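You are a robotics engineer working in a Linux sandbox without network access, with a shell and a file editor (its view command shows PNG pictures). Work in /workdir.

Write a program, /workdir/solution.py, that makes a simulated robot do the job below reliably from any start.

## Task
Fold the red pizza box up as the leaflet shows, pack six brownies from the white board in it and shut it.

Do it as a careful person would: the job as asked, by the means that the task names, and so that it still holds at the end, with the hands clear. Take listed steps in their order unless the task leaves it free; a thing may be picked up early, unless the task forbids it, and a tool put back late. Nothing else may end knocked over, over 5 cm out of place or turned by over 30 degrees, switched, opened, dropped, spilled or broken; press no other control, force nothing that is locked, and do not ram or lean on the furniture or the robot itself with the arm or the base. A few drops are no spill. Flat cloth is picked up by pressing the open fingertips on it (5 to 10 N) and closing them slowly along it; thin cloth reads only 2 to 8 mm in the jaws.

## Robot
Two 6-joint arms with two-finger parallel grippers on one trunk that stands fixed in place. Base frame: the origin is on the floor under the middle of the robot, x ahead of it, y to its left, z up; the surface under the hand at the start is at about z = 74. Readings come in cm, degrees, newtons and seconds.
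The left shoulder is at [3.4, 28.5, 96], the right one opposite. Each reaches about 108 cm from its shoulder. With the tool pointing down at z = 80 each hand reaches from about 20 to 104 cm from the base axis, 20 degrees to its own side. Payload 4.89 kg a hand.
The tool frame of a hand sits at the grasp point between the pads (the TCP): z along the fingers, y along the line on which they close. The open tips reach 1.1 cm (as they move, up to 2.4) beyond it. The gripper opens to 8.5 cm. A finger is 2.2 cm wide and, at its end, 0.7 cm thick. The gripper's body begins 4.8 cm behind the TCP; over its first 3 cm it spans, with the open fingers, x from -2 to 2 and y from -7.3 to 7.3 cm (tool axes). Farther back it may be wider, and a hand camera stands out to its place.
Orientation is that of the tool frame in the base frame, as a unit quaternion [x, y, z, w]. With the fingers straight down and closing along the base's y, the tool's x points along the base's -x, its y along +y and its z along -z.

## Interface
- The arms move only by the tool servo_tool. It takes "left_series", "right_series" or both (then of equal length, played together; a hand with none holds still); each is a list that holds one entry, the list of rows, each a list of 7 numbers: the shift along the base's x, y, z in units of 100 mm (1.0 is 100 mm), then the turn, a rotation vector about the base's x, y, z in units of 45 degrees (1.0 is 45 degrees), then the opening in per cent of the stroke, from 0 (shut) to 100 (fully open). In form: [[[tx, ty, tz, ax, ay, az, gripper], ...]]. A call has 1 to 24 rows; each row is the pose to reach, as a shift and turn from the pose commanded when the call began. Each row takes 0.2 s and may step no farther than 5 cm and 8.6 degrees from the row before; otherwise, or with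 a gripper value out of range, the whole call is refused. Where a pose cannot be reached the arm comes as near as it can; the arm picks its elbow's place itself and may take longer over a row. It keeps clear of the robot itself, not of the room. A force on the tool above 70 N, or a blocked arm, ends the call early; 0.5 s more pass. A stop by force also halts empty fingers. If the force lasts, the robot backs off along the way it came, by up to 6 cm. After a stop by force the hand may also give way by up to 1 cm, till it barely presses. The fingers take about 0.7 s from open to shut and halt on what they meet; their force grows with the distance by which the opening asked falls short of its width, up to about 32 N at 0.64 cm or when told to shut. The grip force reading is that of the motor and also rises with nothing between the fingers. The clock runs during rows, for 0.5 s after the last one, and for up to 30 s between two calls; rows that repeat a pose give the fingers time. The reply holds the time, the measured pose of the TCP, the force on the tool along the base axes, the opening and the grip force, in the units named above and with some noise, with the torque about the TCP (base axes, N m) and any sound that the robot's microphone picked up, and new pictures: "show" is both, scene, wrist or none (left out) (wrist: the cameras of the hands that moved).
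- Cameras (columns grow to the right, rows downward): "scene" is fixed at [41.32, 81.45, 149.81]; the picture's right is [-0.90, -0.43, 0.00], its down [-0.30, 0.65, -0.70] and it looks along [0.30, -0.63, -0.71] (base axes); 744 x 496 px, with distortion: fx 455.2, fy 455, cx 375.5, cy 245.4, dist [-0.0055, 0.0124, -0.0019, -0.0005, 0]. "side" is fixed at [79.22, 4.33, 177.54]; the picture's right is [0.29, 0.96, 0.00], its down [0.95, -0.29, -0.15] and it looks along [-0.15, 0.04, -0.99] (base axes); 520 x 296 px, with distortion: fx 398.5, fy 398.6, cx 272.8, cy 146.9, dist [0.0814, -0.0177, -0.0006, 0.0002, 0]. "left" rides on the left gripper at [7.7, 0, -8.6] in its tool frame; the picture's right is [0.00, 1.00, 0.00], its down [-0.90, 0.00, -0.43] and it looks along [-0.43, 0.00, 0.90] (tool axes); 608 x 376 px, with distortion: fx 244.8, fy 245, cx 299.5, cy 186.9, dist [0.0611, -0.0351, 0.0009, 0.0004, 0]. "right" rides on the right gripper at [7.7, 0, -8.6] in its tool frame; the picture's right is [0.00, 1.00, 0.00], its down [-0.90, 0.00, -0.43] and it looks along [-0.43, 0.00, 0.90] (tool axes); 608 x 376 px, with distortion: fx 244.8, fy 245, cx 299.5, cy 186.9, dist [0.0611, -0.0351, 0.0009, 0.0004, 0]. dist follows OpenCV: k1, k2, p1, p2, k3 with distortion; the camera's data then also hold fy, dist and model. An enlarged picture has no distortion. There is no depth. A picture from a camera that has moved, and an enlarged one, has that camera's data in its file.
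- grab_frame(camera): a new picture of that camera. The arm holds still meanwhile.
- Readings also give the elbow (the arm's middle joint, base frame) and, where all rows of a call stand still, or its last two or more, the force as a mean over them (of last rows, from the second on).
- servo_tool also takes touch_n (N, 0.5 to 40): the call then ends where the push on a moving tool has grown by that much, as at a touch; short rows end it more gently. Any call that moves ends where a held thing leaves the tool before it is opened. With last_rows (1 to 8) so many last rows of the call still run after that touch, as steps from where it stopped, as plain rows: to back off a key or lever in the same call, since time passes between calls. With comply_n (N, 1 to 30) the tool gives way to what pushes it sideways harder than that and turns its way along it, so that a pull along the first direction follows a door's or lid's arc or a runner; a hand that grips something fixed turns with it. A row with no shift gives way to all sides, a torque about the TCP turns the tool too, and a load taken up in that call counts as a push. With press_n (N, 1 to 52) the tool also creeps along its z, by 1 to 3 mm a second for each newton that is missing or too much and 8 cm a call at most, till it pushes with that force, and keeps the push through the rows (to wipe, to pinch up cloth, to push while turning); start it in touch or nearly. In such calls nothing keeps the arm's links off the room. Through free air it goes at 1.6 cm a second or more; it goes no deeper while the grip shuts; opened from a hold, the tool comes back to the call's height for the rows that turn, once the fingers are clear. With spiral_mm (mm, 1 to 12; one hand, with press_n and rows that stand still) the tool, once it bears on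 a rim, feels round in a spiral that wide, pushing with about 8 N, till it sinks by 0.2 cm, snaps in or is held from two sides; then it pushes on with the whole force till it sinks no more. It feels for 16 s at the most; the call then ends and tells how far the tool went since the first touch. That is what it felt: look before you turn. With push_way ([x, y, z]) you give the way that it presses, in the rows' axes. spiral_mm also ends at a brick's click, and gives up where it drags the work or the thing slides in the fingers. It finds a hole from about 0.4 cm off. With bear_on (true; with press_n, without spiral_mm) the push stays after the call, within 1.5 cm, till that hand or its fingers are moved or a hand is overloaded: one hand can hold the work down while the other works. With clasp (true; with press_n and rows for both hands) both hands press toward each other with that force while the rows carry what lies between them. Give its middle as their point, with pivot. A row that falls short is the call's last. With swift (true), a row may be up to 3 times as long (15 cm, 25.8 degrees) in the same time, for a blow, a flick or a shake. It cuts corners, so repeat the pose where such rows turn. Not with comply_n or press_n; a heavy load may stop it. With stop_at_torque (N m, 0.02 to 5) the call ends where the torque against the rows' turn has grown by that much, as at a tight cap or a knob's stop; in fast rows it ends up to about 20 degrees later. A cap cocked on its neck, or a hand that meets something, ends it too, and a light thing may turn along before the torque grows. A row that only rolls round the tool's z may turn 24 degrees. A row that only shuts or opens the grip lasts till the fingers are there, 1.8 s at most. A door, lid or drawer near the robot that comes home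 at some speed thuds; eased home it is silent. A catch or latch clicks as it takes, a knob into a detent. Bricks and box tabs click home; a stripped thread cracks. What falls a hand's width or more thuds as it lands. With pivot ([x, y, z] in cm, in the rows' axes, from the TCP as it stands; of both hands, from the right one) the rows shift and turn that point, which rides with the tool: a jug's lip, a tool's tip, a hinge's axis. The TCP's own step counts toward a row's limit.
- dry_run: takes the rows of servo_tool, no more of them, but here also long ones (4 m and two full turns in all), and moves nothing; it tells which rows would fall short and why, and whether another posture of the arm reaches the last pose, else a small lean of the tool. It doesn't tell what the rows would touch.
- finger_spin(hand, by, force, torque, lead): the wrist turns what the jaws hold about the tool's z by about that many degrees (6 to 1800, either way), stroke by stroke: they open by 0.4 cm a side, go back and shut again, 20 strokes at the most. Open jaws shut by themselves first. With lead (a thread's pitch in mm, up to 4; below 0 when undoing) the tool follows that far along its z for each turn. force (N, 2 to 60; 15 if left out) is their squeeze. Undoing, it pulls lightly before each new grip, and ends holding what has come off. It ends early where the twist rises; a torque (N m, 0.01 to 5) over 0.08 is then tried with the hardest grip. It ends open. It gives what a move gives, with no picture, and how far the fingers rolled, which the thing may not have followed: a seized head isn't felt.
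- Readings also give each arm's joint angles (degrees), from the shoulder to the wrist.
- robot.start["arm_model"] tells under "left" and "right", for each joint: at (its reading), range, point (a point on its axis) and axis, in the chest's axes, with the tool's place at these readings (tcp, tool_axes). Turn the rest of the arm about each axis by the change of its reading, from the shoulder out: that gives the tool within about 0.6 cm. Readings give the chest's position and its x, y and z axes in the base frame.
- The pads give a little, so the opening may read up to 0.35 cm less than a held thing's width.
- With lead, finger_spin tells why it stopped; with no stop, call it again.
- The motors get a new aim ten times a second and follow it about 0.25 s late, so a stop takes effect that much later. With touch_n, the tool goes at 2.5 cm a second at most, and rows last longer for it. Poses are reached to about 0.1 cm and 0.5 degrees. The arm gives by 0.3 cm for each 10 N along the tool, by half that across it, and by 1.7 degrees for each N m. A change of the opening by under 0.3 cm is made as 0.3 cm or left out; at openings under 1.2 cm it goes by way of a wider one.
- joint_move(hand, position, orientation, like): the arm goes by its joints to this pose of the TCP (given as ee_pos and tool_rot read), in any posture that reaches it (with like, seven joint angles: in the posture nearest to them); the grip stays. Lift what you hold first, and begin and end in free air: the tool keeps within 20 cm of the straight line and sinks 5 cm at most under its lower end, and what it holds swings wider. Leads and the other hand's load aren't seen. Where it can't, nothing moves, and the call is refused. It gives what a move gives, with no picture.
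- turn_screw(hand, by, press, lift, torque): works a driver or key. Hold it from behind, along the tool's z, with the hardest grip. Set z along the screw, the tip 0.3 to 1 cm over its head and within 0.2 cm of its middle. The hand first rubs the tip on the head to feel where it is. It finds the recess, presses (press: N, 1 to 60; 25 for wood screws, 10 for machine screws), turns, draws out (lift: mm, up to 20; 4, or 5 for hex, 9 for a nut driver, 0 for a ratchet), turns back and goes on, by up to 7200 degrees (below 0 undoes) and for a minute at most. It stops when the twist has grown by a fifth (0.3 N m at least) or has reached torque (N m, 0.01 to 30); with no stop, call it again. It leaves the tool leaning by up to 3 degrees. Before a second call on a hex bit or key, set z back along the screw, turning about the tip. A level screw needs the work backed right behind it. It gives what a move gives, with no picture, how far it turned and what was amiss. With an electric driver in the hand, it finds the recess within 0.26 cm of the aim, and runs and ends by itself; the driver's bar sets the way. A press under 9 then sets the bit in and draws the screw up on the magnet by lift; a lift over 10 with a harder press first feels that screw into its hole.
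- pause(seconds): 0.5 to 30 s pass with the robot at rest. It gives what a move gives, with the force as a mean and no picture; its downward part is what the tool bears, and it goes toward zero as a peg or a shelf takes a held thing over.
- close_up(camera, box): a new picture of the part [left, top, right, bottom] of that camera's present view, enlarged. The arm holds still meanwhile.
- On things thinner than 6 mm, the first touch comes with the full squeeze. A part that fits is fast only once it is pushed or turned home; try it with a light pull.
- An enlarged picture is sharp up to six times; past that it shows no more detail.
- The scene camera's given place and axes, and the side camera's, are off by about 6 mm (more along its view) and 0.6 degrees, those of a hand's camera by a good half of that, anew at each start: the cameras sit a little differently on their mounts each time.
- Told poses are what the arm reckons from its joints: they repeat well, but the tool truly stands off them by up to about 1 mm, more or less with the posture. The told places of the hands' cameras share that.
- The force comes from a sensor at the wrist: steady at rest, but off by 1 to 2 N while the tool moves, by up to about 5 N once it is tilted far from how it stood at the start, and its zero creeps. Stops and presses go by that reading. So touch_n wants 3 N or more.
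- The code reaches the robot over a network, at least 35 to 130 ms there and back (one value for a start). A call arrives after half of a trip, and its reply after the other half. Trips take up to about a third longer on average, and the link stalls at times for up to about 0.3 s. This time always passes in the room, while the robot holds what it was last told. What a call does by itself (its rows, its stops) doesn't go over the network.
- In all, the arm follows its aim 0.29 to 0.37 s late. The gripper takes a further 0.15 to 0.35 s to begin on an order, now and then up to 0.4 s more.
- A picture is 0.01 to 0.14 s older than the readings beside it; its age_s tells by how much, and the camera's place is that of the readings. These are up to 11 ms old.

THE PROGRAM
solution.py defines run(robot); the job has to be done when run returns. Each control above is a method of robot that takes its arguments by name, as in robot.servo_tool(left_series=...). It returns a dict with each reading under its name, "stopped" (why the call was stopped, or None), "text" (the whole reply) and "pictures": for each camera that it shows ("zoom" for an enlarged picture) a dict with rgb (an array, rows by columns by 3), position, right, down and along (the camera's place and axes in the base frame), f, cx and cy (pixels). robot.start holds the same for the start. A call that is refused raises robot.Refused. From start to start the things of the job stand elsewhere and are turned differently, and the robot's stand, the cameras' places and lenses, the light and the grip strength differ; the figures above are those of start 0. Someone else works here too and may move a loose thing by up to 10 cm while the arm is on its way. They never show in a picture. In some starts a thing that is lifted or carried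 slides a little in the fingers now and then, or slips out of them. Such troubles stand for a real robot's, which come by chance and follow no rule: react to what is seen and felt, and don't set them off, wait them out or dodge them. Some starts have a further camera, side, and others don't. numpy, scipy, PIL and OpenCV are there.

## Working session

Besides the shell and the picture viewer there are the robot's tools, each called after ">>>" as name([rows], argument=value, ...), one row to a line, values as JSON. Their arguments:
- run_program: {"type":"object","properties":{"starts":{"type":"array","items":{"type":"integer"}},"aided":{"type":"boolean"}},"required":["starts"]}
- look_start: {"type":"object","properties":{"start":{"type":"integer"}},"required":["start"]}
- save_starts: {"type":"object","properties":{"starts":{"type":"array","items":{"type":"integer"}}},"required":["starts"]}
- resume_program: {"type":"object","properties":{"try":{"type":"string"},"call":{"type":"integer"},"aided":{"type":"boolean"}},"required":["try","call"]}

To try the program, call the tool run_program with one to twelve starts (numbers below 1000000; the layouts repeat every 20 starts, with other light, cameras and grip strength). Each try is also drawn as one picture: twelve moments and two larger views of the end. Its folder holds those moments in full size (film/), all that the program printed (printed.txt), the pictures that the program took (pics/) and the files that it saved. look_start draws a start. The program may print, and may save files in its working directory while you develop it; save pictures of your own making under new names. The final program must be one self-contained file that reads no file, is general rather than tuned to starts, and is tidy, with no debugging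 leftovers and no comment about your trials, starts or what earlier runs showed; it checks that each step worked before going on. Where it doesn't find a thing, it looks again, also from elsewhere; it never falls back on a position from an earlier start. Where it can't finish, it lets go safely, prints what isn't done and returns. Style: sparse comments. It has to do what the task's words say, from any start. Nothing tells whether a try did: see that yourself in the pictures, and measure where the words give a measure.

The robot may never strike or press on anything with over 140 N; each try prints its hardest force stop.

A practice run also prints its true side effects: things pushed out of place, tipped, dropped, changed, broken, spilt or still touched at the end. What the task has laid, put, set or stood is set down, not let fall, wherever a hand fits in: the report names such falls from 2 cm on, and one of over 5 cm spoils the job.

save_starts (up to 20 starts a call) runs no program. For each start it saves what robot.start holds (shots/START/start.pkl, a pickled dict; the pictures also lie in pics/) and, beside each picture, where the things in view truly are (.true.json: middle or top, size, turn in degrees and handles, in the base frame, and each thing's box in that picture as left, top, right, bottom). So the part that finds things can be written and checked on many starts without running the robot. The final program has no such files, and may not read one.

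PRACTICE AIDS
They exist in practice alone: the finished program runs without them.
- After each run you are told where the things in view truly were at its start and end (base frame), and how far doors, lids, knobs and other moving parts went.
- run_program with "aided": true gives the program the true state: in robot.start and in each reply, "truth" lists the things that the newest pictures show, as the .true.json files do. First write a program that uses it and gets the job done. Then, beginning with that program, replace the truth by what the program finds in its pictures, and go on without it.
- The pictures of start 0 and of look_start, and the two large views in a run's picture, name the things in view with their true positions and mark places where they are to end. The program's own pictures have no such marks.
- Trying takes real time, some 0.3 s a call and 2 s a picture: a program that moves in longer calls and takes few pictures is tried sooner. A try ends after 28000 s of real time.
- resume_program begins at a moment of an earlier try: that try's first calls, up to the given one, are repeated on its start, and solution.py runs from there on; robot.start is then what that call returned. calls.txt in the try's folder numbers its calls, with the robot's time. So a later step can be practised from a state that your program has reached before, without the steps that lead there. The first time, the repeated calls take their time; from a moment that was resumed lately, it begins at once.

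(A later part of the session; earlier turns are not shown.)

```bash
cd /workdir && cat src/see.py
```

```text
TABLE = 74.0
SIDE_U, END_V, EAR_V, WALL = 9.65, 10.15, 9.82, 4.8
TOP_V, INNER_V, INNER = 14.95, 15.6, 4.75
LID_V, LID_LENGTH, WING_U, WING, FLAP = 14.95, 19.35, 9.25, 3.95, 4.0
BROWNIE, BROWNIE_TOP, BROWNIE_HEIGHT, NUT, BOARD = 4.5, 4.22, 2.5, 0.3, 1.0


def blank():
    """The flat box as convex panels: name, parent, a point of the crease, the way out from it, outline."""
    def across(half0, v0, half1, v1):
        return [(-half0, v0), (half0, v0), (half1, v1), (-half1, v1)]

    lid_end = LID_V + LID_LENGTH
    panels = [('floor', None, (0, 0), (1, 0), across(SIDE_U, -END_V, SIDE_U, END_V)),
              ('front', 'floor', (0, -END_V), (0, -1), across(9.8, -END_V, 9.8, -TOP_V)),
              ('top', 'front', (0, -TOP_V), (0, -1), across(9.35, -TOP_V, 9.35, -INNER_V)),
              ('inner', 'top', (0, -INNER_V), (0, -1), across(9.35, -INNER_V, 9.1, -INNER_V - INNER)),
              ('back', 'floor', (0, END_V), (0, 1), across(SIDE_U, END_V, SIDE_U, LID_V)),
              ('lid', 'back', (0, LID_V), (0, 1), across(WING_U, LID_V, WING_U, lid_end)),
              ('flap', 'lid', (0, lid_end), (0, 1), across(8.75, lid_end, 7.6, lid_end + FLAP))]
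    for side, s in (('near', -1), ('far', 1)):
        def mirrored(*points):
            return [(s * u, v) for u, v in points]

        rim = SIDE_U + WALL
        panels += [
            (f'{side} wall', 'floor', (s * SIDE_U, 0), (s, 0), mirrored((SIDE_U, -EAR_V), (rim, -EAR_V), (rim, EAR_V), (SIDE_U, EAR_V))),
            (f'{side} front ear', f'{side} wall', (0, -EAR_V), (0, -1), mirrored((9.95, -EAR_V), (14.3, -EAR_V), (14.3, -13.85), (13.3, -15.85), (9.95, -15.85))),
            (f'{side} back ear', f'{side} wall', (0, EAR_V), (0, 1), mirrored((9.95, EAR_V), (14.3, EAR_V), (14.3, 13.35), (13.3, 15.35), (9.95, 15.35))),
            (f'{side} wing', 'lid', (s * WING_U, 0), (s, 0), mirrored((WING_U, 15.5), (10.7, 16.2), (12, 17.7), (13.2, 20), (13.2, 32.1), (WING_U, 33.6))),
            (f'{side} tab', 'inner', (0, -20.35), (0, -1), mirrored((3.7, -20.35), (7, -20.35), (6.8, -20.65), (3.9, -20.65)))]
    return panels


class Panel:
    def __init__(self, name, parent, crease, out, outline, creases):
        self.name, self.parent, self.crease = name, parent, np.array([*crease, CARD / 2])
        self.axis = np.cross([*out, 0], Z)
        corners = np.array([(*c, 0) for c in outline], float)
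        planes, cut, points, tangents = [(0, 0, 1, CARD), (0, 0, -1, 0)], [False, False], [], []
        for a, b in zip(corners, np.roll(corners, -1, 0)):
            length = np.linalg.norm(b - a)
            normal = np.cross(b - a, Z) / length
            normal *= np.sign(normal @ (a - corners.mean(0)))
            planes.append((*normal, normal @ a))
            cut.append(not any(np.abs((np.array([a, b])[:, :2] - at) @ way).max() < 0.01 for at, way in creases))
            count = int(length / 0.9)
            for height in (0, CARD):
                points += [a + (b - a) * (k + 0.5) / count + height * Z for k in range(count)]
                tangents += [(b - a) / length] * count
        self.planes, self.cut = np.array(planes, float), np.array(cut)
        self.points, self.tangents = np.array(points), np.array(tangents)


PANELS = [Panel(*panel, [(np.array(p[2]), p[3]) for p in blank() if p[1] and panel[0] in p[:2]]) for panel in blank()]
CREASES = [panel.name for panel in PANELS[1:] if 'tab' not in panel.name]


def unfold(box, angles):
    """Each panel's rotation and offset from the flat blank to the room."""
    places = {}
    for panel in PANELS:
        if panel.parent is None:
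            places[panel.name] = np.column_stack([box.u, box.v, Z]), box.origin
            continue
        rotation, offset = places[panel.parent]
        fold = cv2.Rodrigues(panel.axis * np.radians(angles.get(panel.name, 0.0)))[0]
        places[panel.name] = rotation @ fold, offset + rotation @ (panel.crease - fold @ panel.crease)
    return places


def cast(places, eye, rays):
    """For each ray: how far away it meets the card, and whether that is a red face rather than a cut edge."""
    depth, red = np.full(len(rays), np.inf), np.zeros(len(rays), bool)
    for panel in PANELS:
        rotation, offset = places[panel.name]
        normals = panel.planes[:, :3] @ rotation.T
        slope = rays @ normals.T + 1e-9
        reach = (panel.planes[:, 3] + normals @ (offset - eye)) / slope
        entries = np.where(slope < 0, reach, -np.inf)
        entry = entries.max(1)
        hit = (entry > 0) & (entry < np.where(slope > 0, reach, np.inf).min(1)) & (entry < depth)
        depth[hit], red[hit] = entry[hit], ~panel.cut[entries[hit].argmax(1)]
    return depth, red


class View:
    """A hand camera's picture. `mount` is how the camera sits off its told place: shift (cm) and turn (degrees)."""

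    def __init__(self, hand, picture, mount):
        self.hand, self.picture = hand, picture
        self.rgb = cv2.GaussianBlur(picture['rgb'].astype(np.float32), (0, 0), 0.7)
        r, g, b = self.rgb.transpose(2, 0, 1)
        self.redness = r - 2 * g + b
        self.red = (self.redness > 14) & ((r + 8) * (b + 8) > 1.4 * (g + 8) ** 2)
        self.dark = (self.rgb.max(2) < 75) & ~self.red
        self.remount(mount)

    def remount(self, mount):
        axes = np.array([self.picture[key] for key in ('right', 'down', 'along')], float)
        self.eye = self.picture['position'] + mount[:3] @ axes
        self.axes = cv2.Rodrigues(np.radians(mount[3:]))[0] @ axes

    def project(self, points):
        picture, seen = self.picture, (points - self.eye) @ self.axes.T
        x, y = (seen[..., k] / np.maximum(seen[..., 2], 1e-3) for k in (0, 1))
        k1, k2, p1, p2, k3 = picture.get('dist', np.zeros(5))
        r2 = np.minimum(x * x + y * y, 2.4)
        gain = 1 + r2 * (k1 + r2 * (k2 + r2 * k3))
        x, y = x * gain + 2 * p1 * x * y + p2 * (r2 + 2 * x * x), y * gain + p1 * (r2 + 2 * y * y) + 2 * p2 * x * y
        return np.stack([picture['cx'] + picture['f'] * x, picture['cy'] + picture.get('fy', picture['f']) * y], -1)

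    def on_level(self, pixel, z):
        picture = self.picture
        lens = np.array([[picture['f'], 0, picture['cx']], [0, picture.get('fy', picture['f']), picture['cy']], [0, 0, 1]])
        plain = cv2.undistortPoints(np.array([[pixel]], float), lens, np.array(picture.get('dist', np.zeros(5)), float))
        ray = np.append(plain.ravel(), 1) @ self.axes
        return self.eye + ray * (z - self.eye[2]) / ray[2]

    def sample(self, image, pixels):
        """The image at these pixels (rows by columns by 2); not a number outside it."""
        pixels = np.clip(pixels, -9, 9999).astype(np.float32)
        return cv2.remap(image.astype(np.float32), pixels[..., 0], pixels[..., 1], cv2.INTER_LINEAR, borderValue=[np.nan] * 3)

    def outline(self, places, names):
        """The model's points where red should end: panel, flat point, pixel and the way out of the red."""
        chosen = [(k, panel) for k, panel in enumerate(PANELS) if panel.name in names]
        owner = np.concatenate([np.full(len(panel.points), k) for k, panel in chosen])
        flat = np.concatenate([panel.points for _, panel in chosen])
        points = placed(places, owner, flat)
        tangents = placed(places, owner, flat + np.concatenate([panel.tangents for _, panel in chosen])) - points
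        rays = points - self.eye
        step = np.cross(rays, tangents)
        step *= (np.linalg.norm(rays, axis=1) / np.linalg.norm(step, axis=1) / self.picture['f'])[:, None]
        (depth0, red0), (depth1, red1) = (cast(places, self.eye, rays + s * step) for s in (-0.4, 0.4))
        beyond0, beyond1 = (cast(places, self.eye, rays + s * step)[1] for s in (-1.8, 1.8))
        keep = (red0 != red1) & (red0 == beyond0) & (red1 == beyond1) & (np.abs(np.minimum(depth0, depth1) - 1) < 0.02)
        pixels = self.project(points)
        along = self.project(points + 0.05 * tangents) - pixels
        outward = along[:, ::-1] * [1, -1] / (np.linalg.norm(along, axis=1, keepdims=True) + 1e-9)
        outward *= (np.sign((outward * (self.project(points + step) - pixels)).sum(1)) * np.where(red0, 1, -1))[:, None]
        keep &= ((pixels > 4) & (pixels < np.array(self.red.shape[::-1]) - 5)).all(1)
        return owner[keep], flat[keep], pixels[keep], outward[keep]

    def red_ends(self, pixels, outward, span):
        """How far along each way the red really ends, within `span` pixels; not a number where it doesn't."""
        if not len(pixels):
            return np.zeros(0)
        ways = np.arange(-span - 2.5, span + 2.6, 0.5)
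        profile = self.sample(self.redness, pixels[:, None] + ways[:, None] * outward[:, None])
        inside, outside = profile[:, :-8], profile[:, 8:]
        drop = profile[:, 2:-6] - profile[:, 6:-2]
        ways, before, after, here = ways[5:-5], drop[:, :-2], drop[:, 2:], drop[:, 1:-1]
        ends = (here >= before) & (here > after) & (inside > 22)[:, 1:-1] & (outside < 0.65 * inside)[:, 1:-1]
        best = np.where(ends, np.abs(ways), np.inf).argmin(1)
        pick = np.arange(len(pixels)), best
        with np.errstate(all='ignore'):
            fine = 0.25 * (after[pick] - before[pick]) / (2 * here[pick] - before[pick] - after[pick])
        return np.where(ends.any(1), ways[best] + fine, np.nan)


def placed(places, owner, flat):
    rotations, offsets = (np.array([places[panel.name][k] for panel in PANELS]) for k in (0, 1))
    return np.einsum('nij,nj->ni', rotations[owner], flat) + offsets[owner]


def family(crease):
    """A crease's panel and all that hang on it."""
    return [crease] + [name for panel in PANELS if panel.parent == crease for name in family(panel.name)]


Match = namedtuple('Match', 'agreeing expected box angles mounts doubt')


def fit(views, box, angles, names=(), hands=(), ignored=(), spans=(14, 7, 3.5, 2)):
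    """Moves the box, the named creases and these hands' camera mounts till the outline lies on that of the red."""
    start = np.array([*box.origin[:2], box.yaw, *(angles[name] for name in names), *np.zeros(6 * len(hands))])
    spread = np.array([3, 3, 10, *[8] * len(names), *[0.4, 0.4, 0.4, 0.5, 0.5, 0.5] * len(hands)])
    panels = [panel.name for panel in PANELS if panel.name not in ignored]

    def state(x):
        moved = dict(zip(hands, x[3 + len(names):].reshape(-1, 6)))
        for view in views if moved else ():
            view.remount(moved[view.hand])
        return Frame(*x[:3], TABLE), {**angles, **dict(zip(names, x[3:]))}, moved

    def misses(x):
        places = unfold(*state(x)[:2])
        return np.concatenate([((view.project(placed(places, owner, flat)) - ends) * outward).sum(1)
                               for view, (owner, flat, ends, outward) in zip(views, matches)])

    x = start.copy()
    for span in spans:
        places, matches, expected = unfold(*state(x)[:2]), [], 0
        for view in views:
            owner, flat, pixels, outward = view.outline(places, panels)
            way = view.red_ends(pixels, outward, span)
            found = np.isfinite(way)
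            matches.append((owner[found], flat[found], (pixels + way[:, None] * outward)[found], outward[found]))
            expected += len(owner)
        miss = misses(x)
        slopes = np.column_stack([(misses(x + 0.01 * step) - miss) / 0.01 for step in np.eye(len(x))])
        change = np.zeros(len(x))
        for scale in np.geomspace(span, max(span / 6, 0.5), 6):
            weights = 0.3 / (scale ** 2 + (miss + slopes @ change) ** 2)
            firmness = slopes.T @ (slopes * weights[:, None]) + np.diag(spread ** -2.0)
            change = -np.linalg.solve(firmness, slopes.T @ (weights * miss) + (x - start) / spread ** 2)
        x = x + change
    doubt = np.sqrt(np.diag(np.linalg.inv(firmness))[:3]) @ [1, 1, 0.25]
    return Match((np.abs(misses(x)) < 1.3).sum(), expected, *state(x), doubt)


def table_grid(centre, half, pitch):
    ticks = np.arange(-half, half + pitch / 2, pitch)
    return np.stack([*np.meshgrid(centre[0] + ticks, centre[1] + ticks, indexing='ij'), np.full((len(ticks),) * 2, TABLE + CARD)], -1)


def silhouette(view, box, angles, grid):
    depth, _ = cast(unfold(box, angles), view.eye, grid.reshape(-1, 3) - view.eye)
    return np.isfinite(depth).reshape(grid.shape[:2]).astype(np.float32)


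def hidden(view, box, angles):
    """The points of the flat lid that something else hides."""
    grid = table_grid(box.at(0, 27), 20, 0.25)
    inside = cv2.erode(silhouette(view, box, angles, grid), np.ones((5, 5), np.uint8)) > 0
    other = np.nan_to_num(view.sample((view.redness < 14) & ~view.dark, view.project(grid)))
    other = cv2.morphologyEx(other, cv2.MORPH_OPEN, np.ones((4, 4), np.uint8)) > 0.9
    return grid[inside & other & ((grid - box.origin) @ box.v > LID_V + 3)]


def search(view, box, angles, reach, turns):
    """The place within `reach` of the expected one where the box's silhouette best covers the red."""
    pitch, half = 0.6, 48
    shape = silhouette(view, box, angles, table_grid(box.origin, half, pitch))
    shape = 2 * shape - cv2.dilate(shape, np.ones((9, 9), np.uint8))
    wide = table_grid(box.origin, half + reach, pitch)
    seen = np.nan_to_num(view.sample(np.where(view.red, 1, np.where(view.dark, 0, -1)), view.project(wide)))
    best = []
    for yaw in turns:
        turned = cv2.warpAffine(shape, cv2.getRotationMatrix2D(((len(shape) - 1) / 2,) * 2, float(yaw), 1), shape.shape)
        _, score, _, (column, row) = cv2.minMaxLoc(cv2.matchTemplate(seen, turned, cv2.TM_CCORR))
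        best.append((score, *(box.origin[:2] + np.array([row, column]) * pitch - reach), box.yaw + yaw))
    return Frame(*max(best)[1:], TABLE)


def scan(view, box, angles, crease):
    """The angle at which a crease's panels best match the picture."""
    def score(angle):
        _, _, pixels, outward = view.outline(unfold(box, {**angles, crease: angle}), family(crease))
        way = view.red_ends(pixels, outward, 3)
        return np.where(np.isfinite(way), np.exp(-way ** 2 / 4), -0.3).sum()

    return float(max(range(0, 121, 4), key=score))


def table_edge(views):
    """The x at which the grey floor gives way to the wooden top, or None."""
    xs, rise = np.arange(15, 70, 0.25), 0
    for view in views:
        ys = view.eye[1] + np.arange(-36, 36, 0.5)
        pixels = view.project(np.stack([*np.meshgrid(xs, ys, indexing='ij'), np.full((len(xs), len(ys)), TABLE)], -1))
        r, _, b = view.sample(np.where((view.red | view.dark)[..., None], np.nan, view.rgb), pixels).transpose(2, 0, 1)
        warmth = (r - b) / (r + b + 20)
        # from in front of the edge, the table's frame shows too
        rise = rise + np.nansum(np.clip((warmth[4:] - warmth[:-4]) / 0.08, -1, 1), 1) * (xs[2:-2] < view.eye[0] + 5)
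    rise = np.convolve(rise, [0.25, 0.5, 0.25], 'same')
    note('rise', rise.max(), np.sort(rise[abs(np.arange(len(rise)) - rise.argmax()) > 6])[-1])
    return xs[2 + rise.argmax()] if rise.max() > 120 else None


Brownie = namedtuple('Brownie', 'score foot yaw')


def nuts(view, centre, half, level):
    """Pixels of the nuts on those brownies that stand at about this level."""
    pitch = 0.15
    grid = table_grid(centre, half, pitch)
    grid[..., 2] = level + BROWNIE_HEIGHT + NUT
    pixels = view.project(grid)
    r, g, b = cv2.GaussianBlur(np.nan_to_num(view.sample(view.rgb, pixels), nan=255), (0, 0), 0.22 / pitch).transpose(2, 0, 1)
    shifts = np.rint(1.3 / pitch * np.array([(cosd(a), sind(a)) for a in range(0, 360, 30)])).astype(int)
    ring = np.array([np.roll([r, g, b], shift, (1, 2)) for shift in shifts])
    yellow, crust = (g - b - (ring[:, 1] - ring[:, 2]).max(0)) / (g + 10), np.median(ring, 0)
    found = (yellow > 0.06) & (r > g) & (g > 0.6 * r) & (crust[0] > crust[1]) & (crust[1] > 0.5 * crust[0])
    count, labels = cv2.connectedComponents(found.astype(np.uint8))
    return [np.average(pixels[labels == k], 0, yellow[labels == k]) for k in range(1, count)]


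def brownie_at(view, nut, level):
    """Fits the square top of a brownie round a nut."""
    pitch, top = 0.05, view.on_level(nut, level + BROWNIE_HEIGHT)
    yaws, ways = np.arange(-45, 45, 1.5), BROWNIE_TOP / 2 + pitch * np.arange(-22, 23)
    outs = np.array([turn(Z, yaw).apply([X, Y, -X, -Y]) for yaw in yaws])[:, :, None, None]
    points = top + outs * ways[:, None, None] + np.cross(Z, outs) * np.linspace(-1.5, 1.5, 11)[:, None]
    shade = view.sample(np.log(view.rgb + 25), view.project(points).reshape(len(yaws) * 4, -1, 2)).reshape(points.shape)
    gap = max(2, round(1.2 * (view.eye[2] - top[2]) / view.picture['f'] / pitch))
    unlike = np.linalg.norm(shade - np.nanmedian(shade[:, :, :10], (0, 1, 2, 3)), axis=-1)
    unlike = unlike ** 2 / (unlike ** 2 + 0.4 ** 2)
    step = np.nan_to_num(unlike[:, :, 2 * gap:] - unlike[:, :, :-2 * gap]).mean(-1)
    pairs = step[:, :2] + step[:, 2:, ::-1]
    k = pairs.max(-1).sum(-1).argmax()
    middle = top + (ways[gap + pairs[k].argmax(-1)] - BROWNIE_TOP / 2) @ outs[k, :2, 0, 0]
    return Brownie(pairs[k].max(-1).sum() / 4, middle - BROWNIE_HEIGHT * Z, yaws[k])


def brownies(view, centre, half, level):
    """The brownies seen within `half` of a point, the clearest first."""
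    found = []
    for brownie in sorted((brownie_at(view, nut, level) for nut in nuts(view, centre, half, level)), key=lambda b: -b.score):
        if brownie.score > 0.3 and all(np.linalg.norm(brownie.foot - other.foot) > 3 for other in found):
            found.append(brownie)
    return found
```

```bash
cd /workdir && sed -n 1,420p src/fold.py
```

```text
SHOULDER = {'left': np.array([6, 42, 96]), 'right': np.array([6, -42, 96])}
SIDES = {-1: 'near', 1: 'far'}
LEAN = 15
FINGER = np.array([(0, 0), (0, 0.65), (0.42, 0.65), (0.67, 1.1), (0.67, 3.7)])  # its back: out and up from the tip
LATCHED = {'front': 89.5, 'top': 92.5, 'inner': 87.0, 'near wall': 89.5, 'far wall': 89.5,
           'near front ear': 90.0, 'far front ear': 90.0}
SHUT = {'back': 90.0, 'lid': 91.0, 'near wing': 88.0, 'far wing': 88.0}
SLOTS = [(u, v) for v in (4.0, -2.9) for u in (5.4, 0.0, -5.4)]
SQUEEZES, WIDE, GRIP_HEIGHT = (4.2, 4.1, 4.0), 6.2, 0.5

Spot = namedtuple('Spot', 'hand u v height yaw')  # where a hand looks from, in the box's frame
OVER_BACK, OVER_FRONT = Spot('left', 0, 16, 22, -90), Spot('right', 0, -14, 18, 0)
OVER_LID, OVER_FLAP = Spot('left', 0, 31, 22, -90), Spot('left', 0, 32, 20, 0)
OVER_FLOOR, OVER_TOP = Spot('right', -2, -8, 18, 0), Spot('left', -2, 8, 24, 0)


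def finger_on_flap(angle, length, radius, lean):
    """Where the tip's leading edge is (outward and up from the crease) when the finger backs a flap."""
    along, normal = np.array([cosd(angle), sind(angle)]), np.array([sind(angle), -cosd(angle)])
    shape = np.concatenate([np.linspace(a, b, 12) for a, b in zip(FINGER, FINGER[1:])])
    shape = shape[:, :1] * [-cosd(lean), sind(lean)] + shape[:, 1:] * [sind(lean), cosd(lean)]
    if angle > 150 + lean:
        shape = shape[:1]
    near = shape[radius + shape @ along <= length]
    tip = radius * along + (CARD / 2 - (near @ normal).min()) * normal
    return tip + max(0, 0.15 - tip[1]) * np.array([sind(lean) / cosd(lean), 1])


def most_lean(tip, toward, lean):
    """The lean, up to the wished one, at which the left wrist still keeps clear of its own arm."""
    while lean > -8 and np.hypot(*(tip + 29.5 * sind(lean) * toward - SHOULDER['left'])[:2]) < 27.4:
        lean -= 1
    return lean


class Job:
    def __init__(self, robot):
        self.robot, self.arms = robot, Arms(robot)
        self.mounts = {hand: np.zeros(6) for hand in HANDS}
        self.box, self.angles, self.fixed = None, dict.fromkeys(CREASES, 0.0), {}
        self.edge = self.board = self.board_reach = self.holder = None
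        self.overviews = []

    # Looking

    def view(self, hand):
        return View(hand, self.robot.grab_frame(camera=hand)['pictures'][hand], self.mounts[hand])

    def locate(self, view, *creases, share=0.55):
        """Updates the box's place and folds from a picture, these creases afresh; tells whether it could."""
        unknown = [name for crease in creases for name in family(crease)]
        springy = [name for name in CREASES if (self.angles[name] or name in creases) and name not in self.fixed]
        matches = []
        for box in (self.box, search(view, self.box, self.angles, 13, range(-36, 37, 4))):
            if matches and box.apart(matches[0].box) < 1.5:
                break
            angles = self.angles
            if creases:
                rough = fit([view], box, angles, [name for name in springy if name not in unknown], ignored=unknown)
                box, angles = rough.box, dict(rough.angles)
                for crease in creases:
                    angles[crease] = scan(view, box, angles, crease)
            matches.append(fit([view], box, angles, springy, spans=(5, 3, 2) if creases else (14, 7, 3.5, 2)))
        best = max(matches, key=lambda match: match.agreeing)
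        self.compare(view, best, creases)
        if best.agreeing < max(40, share * best.expected) or best.doubt > 0.5:
            return False
        self.box = best.box
        self.angles = {name: angle if angle > 3 else 0.0 for name, angle in best.angles.items()}
        return True

    def stance(self, spot):
        closing = turn(Z, self.box.yaw + spot.yaw).apply(Y)
        return pose(self.box.at(spot.u, spot.v, spot.height), upright(closing), STROKE)

    def look(self, spot, *creases):
        """Finds the box from this spot, or else from others near it."""
        away = 1 if spot.hand == 'left' else -1
        for du, dv, up in ((0, 0, 0), (-3, 4, 5), (3, 1, 9), (-6, 7, 12)):
            self.approach(spot.hand, self.stance(spot._replace(u=spot.u + du, v=spot.v + away * dv, height=spot.height + up)))
            view = self.view(spot.hand)
            if self.locate(view, *creases):
                return view
        raise Failed('the box is not to be seen')

    def note_board(self, found):
        """Keeps the middle of the board and how far it reaches toward the box, going by its brownies."""
        found = [brownie for brownie in found if self.box.local(brownie.foot)[1] < -END_V]
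        if len(found) >= 5:
            self.board = np.mean([brownie.foot for brownie in found], 0)
            self.board_reach = max(b.foot[1] + 4.5 * (abs(cosd(b.yaw)) + abs(sind(b.yaw))) for b in found)

    def survey(self):
        """Finds the blank and the board from high up."""
        arms, level = self.arms, TABLE + 34
        arms.together({hand: (np.append(p[:2], max(level, p[2])), q, opening) for hand, (p, q, opening) in arms.aim.items()})
        for dx, dy in ((0, 0), (10, -6), (-6, 8), (14, 8), (4, -14)):
            arms.together({hand: (np.array([44 + dx, y + dy, level]), upright(Y), STROKE) for hand, y in zip(HANDS, (28, -18))})
            left, right = map(self.view, HANDS)
            self.box = search(left, Frame(left.eye[0] + 20, left.eye[1], 0, TABLE), self.angles, 27, range(-60, 61, 4))
            if self.locate(left):
                self.note_board(brownies(right, right.eye + 20 * X, 32, TABLE + BOARD))
                note('survey', self.board, self.board_reach)
                if self.board is not None:
                    self.overviews = [left, right]
                    return
        raise Failed('the flat box or the brownies are not to be seen')

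    def calibrate(self):
        """Learns how the cameras sit on their mounts, and where the table ends, from three pairs of pictures."""
        pairs = [(Spot('left', -2, 14, 31, 0), Spot('right', -2, -26, 30, 0)),
                 (Spot('left', -2, 18, 25, -30), Spot('right', -2, -17, 23, 15)),
                 (Spot('left', -2, 22, 24, -80), Spot('right', -2, -14, 22, 80))]
        views = []
        for spots in pairs * 3:
            self.arms.together({spot.hand: self.stance(spot._replace(yaw=spot.yaw - self.box.yaw)) for spot in spots})
            before, pair = self.box, [self.view(hand) for hand in HANDS]
            if not self.locate(pair[0]):
                continue
            views = pair + (views if self.box.apart(before) < 1.6 else [])
            if len(views) >= 6:
                match = fit(views, self.box, self.angles, hands=HANDS, spans=(10, 5, 3, 2, 2))
                self.compare(pair[0], match, ())
                self.edge = table_edge(views + self.overviews)
                note('edge', self.edge)
                if match.agreeing > 0.72 * match.expected and self.edge:
                    self.box, self.mounts = match.box, match.mounts
                    return
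                views = pair
        raise Failed('the two cameras do not agree about the box and the table')

    # Holding and shifting the box

    def approach(self, hand, target, height=7):
        """Goes to a pose with the fingertips at least this high above the table on the way."""
        (p, q, opening), level = self.arms.aim[hand], TABLE + height + 2.4
        poses = [(np.append(p[:2], level), q, opening)] if p[2] < level - 0.5 else []
        if target[0][2] < level:
            poses.append((np.append(target[0][:2], level), *target[1:]))
        if poses or np.linalg.norm(target[0] - p) > 0.8 or (target[1] * q.inv()).magnitude() > 0.05 or opening != target[2]:
            self.arms.move(hand, *poses, target)

    def close_in(self, go, spot):
        """Brings a hand near the loose box, and again if the box was moved meanwhile."""
        for _ in range(4):
            before = self.box
            go()
            self.look(spot)
            if self.box.apart(before) < 1.2:
                return
        raise Failed('the box does not stay in its place')

    def bear(self):
        """Lowers the holding hand onto the card and leaves it pressing there."""
        arms, (hand, newtons) = self.arms, self.holder
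        if not arms.move(hand, arms.shifted(hand, -1.8 * Z), step=0.45, touch_n=5):
            raise Failed('no card under the holding hand')
        # pressing down, the arm stretches away from its shoulder; drawing it in a little undoes that
        stretch = (arms.aim[hand][0] - SHOULDER[hand]) * [1, 1, 0]
        stretch *= 0.012 * newtons / np.linalg.norm(stretch)
        rows = [arms.shifted(hand, -stretch * share) for share in (0.3, 0.6, 1, 1, 1, 1)]
        arms.play({hand: rows}, press_n=newtons, bear_on=True, push_way=[0, 0, -1])
        self.log('bear', hand)

    def hold(self, hand, v, newtons, lean, spot):
        """Pins the card to the table at a point of its middle line, while the other hand watches."""
        def above(height):
            away = self.box.v * (1 if hand == 'left' else -1)
            return pose(self.box.at(0, v, height + 0.9 * sind(lean)), upright(np.cross(away, Z), away, lean), 3.0)

        self.close_in(lambda: self.approach(hand, above(6.5)), spot)
        self.arms.move(hand, above(6.5), above(1.2))
        self.holder = hand, newtons
        self.bear()
        self.look(spot)

    def lift_off(self, hand, height=7):
        """Lets go of any card and rises."""
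        arms = self.arms
        if self.holder and self.holder[0] == hand:
            self.holder = None
        if arms.aim[hand][2] < 0.1 < arms.opening(hand):
            arms.grip(hand, 3.5)
        if arms.tip(hand)[2] < TABLE + height:
            arms.move(hand, arms.shifted(hand, (TABLE + height - arms.tip(hand)[2]) * Z), step=3)

    def drag(self, hand, goal):
        """Slides the box, which this hand holds by a wall, to another place."""
        arms, box = self.arms, self.box
        (p, q), swing = arms.measured(hand), turn(Z, goal.yaw - box.yaw)
        arms.move(hand, (p, q, 0.0), (goal.origin + swing.apply(p - box.origin), swing * q, 0.0), step=1.5)
        self.box = goal
        self.lift_off(hand)

    def shift_box(self, hand, goal, spot):
        """Takes the near wall in the left hand, or the front wall in the right, till the box stands at the goal."""
        for _ in range(3):
            box = self.box
            if box.apart(goal) < 1.8:
                return
            if hand == 'left':
                lean = min(most_lean(place.at(-SIDE_U - 0.5, 4), -place.u, 10) for place in (box, goal))
                grip, q = box.at(-SIDE_U - 2.4 * sind(lean), 4, 2.4), upright(box.u, -box.u, lean)
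            else:
                grip, q = box.at(0, -END_V + 0.3, 2.4), upright(box.v)
            self.approach(hand, pose(grip, q, 4.5))
            self.arms.move(hand, *[pose(grip, q, opening) for opening in (3, 1.5, 0, 0)])
            self.arms.grip(hand, 0)
            self.log('wall held', hand)
            if self.holder:
                self.lift_off(self.holder[0], 8)
            self.drag(hand, goal)
            self.look(spot)
        if self.box.apart(goal) > 4:
            raise Failed('the box cannot be slid to a free place')

    # Folding

    def fold(self, crease, enough, spot, work):
        """Works on a crease till the camera sees it folded far enough."""
        for attempt in range(4):
            try:
                if self.holder and self.arms.force(self.holder[0])[2] < 0.6 * self.holder[1]:
                    self.arms.move(self.holder[0], self.arms.shifted(self.holder[0], Z))
                    self.bear()
                work(attempt)
            except Failed as trouble:
                print(f'{crease}: {trouble}')
                self.lift_off(spot.hand)
            self.look(spot, crease)
            if self.angles[crease] >= enough:
                return
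        raise Failed(f'the crease "{crease}" would not fold')

    def lift_edge(self, hand, hinge, out, closing, length, push, lean):
        """Pushes on a flat flap's cut edge and carries it up by friction. Returns where the hinge is felt to be."""
        arms, side, angle, overhang = self.arms, -PAD * np.sign(closing @ out), 32, min(-3, lean)

        def finger(outward, up):
            return pose(hinge + outward * out + up * Z, upright(closing, out, overhang), side=side)

        self.approach(hand, finger(-1.6, 0.8))
        if not arms.move(hand, finger(-1.6, -0.5), step=0.25, touch_n=3):
            raise Failed('no card under the finger')
        # only a finger that rubs on the table catches the thin edge
        low, beside = arms.tip(hand, side)[2] - hinge[2] - CARD - 0.1, length + 0.9
        self.log('card', hand)
        arms.move(hand, finger(-1.6, 2.2), finger(beside, 2.2), finger(beside, 0.8), finger(beside, low + 0.3), finger(beside, low),
                  *[finger(outward, low) for outward in np.linspace(beside, length - 0.2, 5)])
        self.log('table', hand)
        press = dict(press_n=push, push_way=[float(c) for c in -out])
        for _ in range(3):
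            arms.play({hand: [arms.aim[hand]] * 4}, **press)
            self.log('edge', hand)
            if arms.force(hand) @ out > 0.8 * push or (arms.tip(hand, side) - hinge) @ out < length - 1.2:
                break
        if arms.force(hand) @ out < 0.6 * push:
            raise Failed('no edge to push on')
        start = arms.tip(hand, side) + arms.aim[hand][0] - arms.measured(hand)[0]
        rows = [pose(start + length * sind(a) * Z - out * length * (1 - cosd(a)),
                     upright(closing, out, np.interp(a, [0, 10, angle], [overhang, min(0, lean), lean])), side=side)
                for a in (1, 2.5, 4.5, 7, 10, 13, 16, 20, 24, 28, angle)]
        arms.play({hand: rows}, **press)
        self.log('risen', hand)
        tip = arms.tip(hand, side)
        height = min(tip[2] - hinge[2] + CARD / 2 * cosd(angle), length)
        felt = (tip - hinge) @ out - np.sqrt(length ** 2 - height ** 2)
        note('felt', felt, lean)
        if abs(felt) > 2.0 or arms.force(hand) @ out < 0.3 * push:
            raise Failed('the edge slipped off the finger')
        return hinge + felt * out

    def crease(self, hand, hinge, out, closing, length, push, lean):
        """Carries a flat flap upright by its edge and lets it spring half way back. Returns the felt hinge."""
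        hinge = self.lift_edge(hand, hinge, out, closing, length, push, lean)

        def on_edge(a, extra):
            r = length + extra
            point = hinge + (r * cosd(a) + CARD / 2 * sind(a) - 0.4) * out + (r * sind(a) - CARD / 2 * cosd(a)) * Z
            return pose(point, upright(closing, out, lean), side=-PAD * np.sign(closing @ out))

        self.arms.move(hand, *[on_edge(a, -0.25) for a in (42, 52, 62, 72, 82, 82)], on_edge(68, 0.6), on_edge(45, 1.3), on_edge(35, 2.0))
        return hinge

    def fold_flap(self, crease, hinge, out, closing, length, push, peak, seconds):
        """Bends a flap well past its mark with the back of a left finger, since it springs back."""
        arms, side = self.arms, -PAD * np.sign(closing @ out)
        lean = most_lean(hinge + (length + 0.9 + PAD) * out, out, LEAN)

        def finger(outward, up, lean):
            return pose(hinge + outward * out + up * Z, upright(closing, out, lean), side=side)

        if self.angles[crease] < 22:
            hinge = self.crease('left', hinge, out, closing, length, push, lean)
        else:
            self.approach('left', finger(length + 0.9, 7, lean))
        angles = np.linspace(36, peak, int(peak / 10))
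        leans = np.interp(angles, [50, 100, 135, 170], [lean, min(LEAN, lean + 8), min(LEAN, lean + 8), 2])
        arms.move('left', finger(length + 0.9, 0.6, lean),
                  *[finger(*finger_on_flap(a, length, length - 1.2, lean), lean) for a, lean in zip(angles, leans)])
        self.log('peak', 'left')
        arms.wait(seconds)
        arms.move('left', arms.shifted('left', (6.5 - arms.tip('left')[2] + hinge[2]) * Z), step=1.0)

    def fold_wall(self, sign):
        def work(_):
            box = self.box
            self.fold_flap(name, box.at(sign * SIDE_U, 1.0, CARD / 2), sign * box.u, box.u, WALL, 18, 133, 5)

        name = f'{SIDES[sign]} wall'
        self.fold(name, 66, OVER_BACK._replace(u=6 * sign), work)

    def bare_lid(self):
        """Combs off the lid whatever hangs over it, so that it is not dragged along."""
        for _ in range(3):
            view = self.look(OVER_LID._replace(u=5))
            box, points = self.box, hidden(view, self.box, self.angles)
            note('hidden', len(points))
            if len(points) < 8:
                return
            middle = points.mean(0)
            way, across = max((box.u, box.v), (-box.u, box.v), (box.v, box.u), key=lambda ways: (middle - box.at(0, 26)) @ ways[0])
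            reach = (points - middle) @ way
            for offset in (-3.75, -1.25, 1.25, 3.75):
                start, *stroke = [pose(middle + offset * across + along * way + up * Z, upright(across))
                                  for along, up in ((reach.min() - 3.3, 0.18), (reach.max() + 3, 0.18), (reach.min() - 2, 1.2))]
                self.approach('left', start, 2)
                self.arms.move('left', *stroke, step=0.8)
                self.log('combed', 'left')

    def work_place(self, gap):
        """Square to the table and near its edge, but not too near the robot, there is room for a hand on every side."""
        return Frame(max(self.edge + 13, 46.5), self.board_reach + gap, 0, TABLE)

    def fold_walls(self):
        self.hold('right', -3.5, 42, 30, OVER_BACK)
        self.bare_lid()
        self.fold_wall(-1)
        self.shift_box('left', self.work_place(25.2), OVER_BACK)
        if not self.holder:
            self.hold('right', -3.5, 42, 30, OVER_BACK)
        self.fold_wall(1)

    def fold_ear(self, su, sv, spot, peak, seconds, enough):
        """Sweeps the shut fingertips round the crease of the ear at this corner."""
        def work(attempt):
            box, path = self.box, []
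            lean = most_lean(box.at(su * 13.8, sv * 12.5), -box.u, 0)
            q = turn(box.v, -lean) * self.stance(spot)[1]
            for a in (-28, *np.linspace(0, peak + 4 * attempt, 11)):
                u = SIDE_U + np.interp(a, [0, 60], [1.0, 0.4]) - 3.8 * sind(a) + 1.45 * cosd(a)
                v = EAR_V + 3.8 * cosd(a) + 1.45 * sind(a)
                path.append(pose(box.at(su * u, sv * v, 2.4), q))
            self.approach(spot.hand, path[0])
            self.arms.move(spot.hand, *path[1:], *path[-1:] * (5 * seconds))
            self.log('ear', spot.hand)
            self.arms.move(spot.hand, path[-3], (path[-3][0] + 4.6 * Z, *path[-3][1:]))

        self.fold(f"{SIDES[su]} {'back' if sv > 0 else 'front'} ear", enough, spot, work)

    def fold_ears(self):
        for su in (1, -1):
            self.fold_ear(su, 1, OVER_BACK, 168, 3, 87)
        self.lift_off('right')
        self.approach('right', self.stance(OVER_FRONT))
        self.hold('left', 6.5, 36, 20, OVER_FRONT)
        for su in (1, -1):
            self.fold_ear(su, -1, OVER_FRONT, 140, 2, 64)

    def curl_inner_wall(self, _):
        box, length = self.box, 5.1
        self.crease('right', box.at(0, -TOP_V - 0.3, CARD / 2), -box.v, box.v, length, 18, LEAN)
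        self.angles['top'] = 6.0

    def lift_front_wall(self, _):
        """Pinches the curled inner wall and swings the front wall up by it."""
        arms, box, out = self.arms, self.box, -self.box.v
        hinge = box.at(0, -END_V, CARD / 2)

        def outer_finger(outward, up, opening):
            return pose(hinge + outward * out + up * Z, upright(box.v, out, LEAN), opening, -opening / 2)

        def pinching(wall, opening=0.0):
            inner = 75 + 0.28 * wall
            x, z = np.array([WALL, 0.65, 2.2]) @ [(cosd(a), sind(a)) for a in (wall, (wall + inner) / 2, inner)]
            return pose(hinge + x * out + (z - 0.3 * sind(wall)) * Z, upright(box.v, out, 90 - inner), opening)

        self.approach('right', outer_finger(10.8, 1.2, 6.0), 9)
        arms.move('right', outer_finger(8.5, 1.4, 6.0), outer_finger(7.2, 1.8, 4.5), outer_finger(6.5, 2.2, 2.5), pinching(0, 1.0), pinching(0))
        arms.grip('right', 0)
        self.log('pinched', 'right')
        arms.move('right', *map(pinching, np.linspace(0, 92, 13)))
        self.log('front up', 'right')
        p, q, opening = pinching(92, 3.0)
        arms.move('right', *[(p, q, opening)] * 3, (p + 4 * Z, q, opening))

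    def raise_front(self):
        self.fold('inner', 18, OVER_FRONT, self.curl_inner_wall)
        self.fold('front', 32, OVER_FRONT, self.lift_front_wall)

    def roll_inner_wall(self):
        """Rolls the inner wall over the ears, from hand to hand, and presses its tabs into the floor."""
        arms, box, out = self.arms, self.box, -self.box.v
        hinge = box.at(0, -END_V, CARD / 2)
        q = {'right': upright(-box.u, out, 30), 'left': upright(box.u, out, -30)}

        def finger(hand, u, outward, up):
            return pose(hinge + u * box.u + outward * out + up * Z, q[hand])

        def rolling(hand, a, radius, gap=0.0, eased=0.0):
            normal, width = np.array([cosd(a), sind(a)]), np.array([cosd(30), sind(30) * (1 if hand == 'left' else -1)])
            knee = np.array([eased - 0.65 * sind(a / 2), np.sqrt(WALL ** 2 - eased ** 2) + 0.65 * cosd(a / 2)])
            point = knee + radius * np.array([-sind(a), cosd(a)]) + (CARD / 2 + gap + 1.1 * abs(width @ normal)) * normal
            return finger(hand, 5 if hand == 'left' else -3.5, *point)

        def astride(opening, outward, up=2.4):
            return pose(hinge - 5 * box.u + outward * out + up * Z, upright(box.v, -box.u, 12), opening, -opening / 2)

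        def rolled(angles):
```

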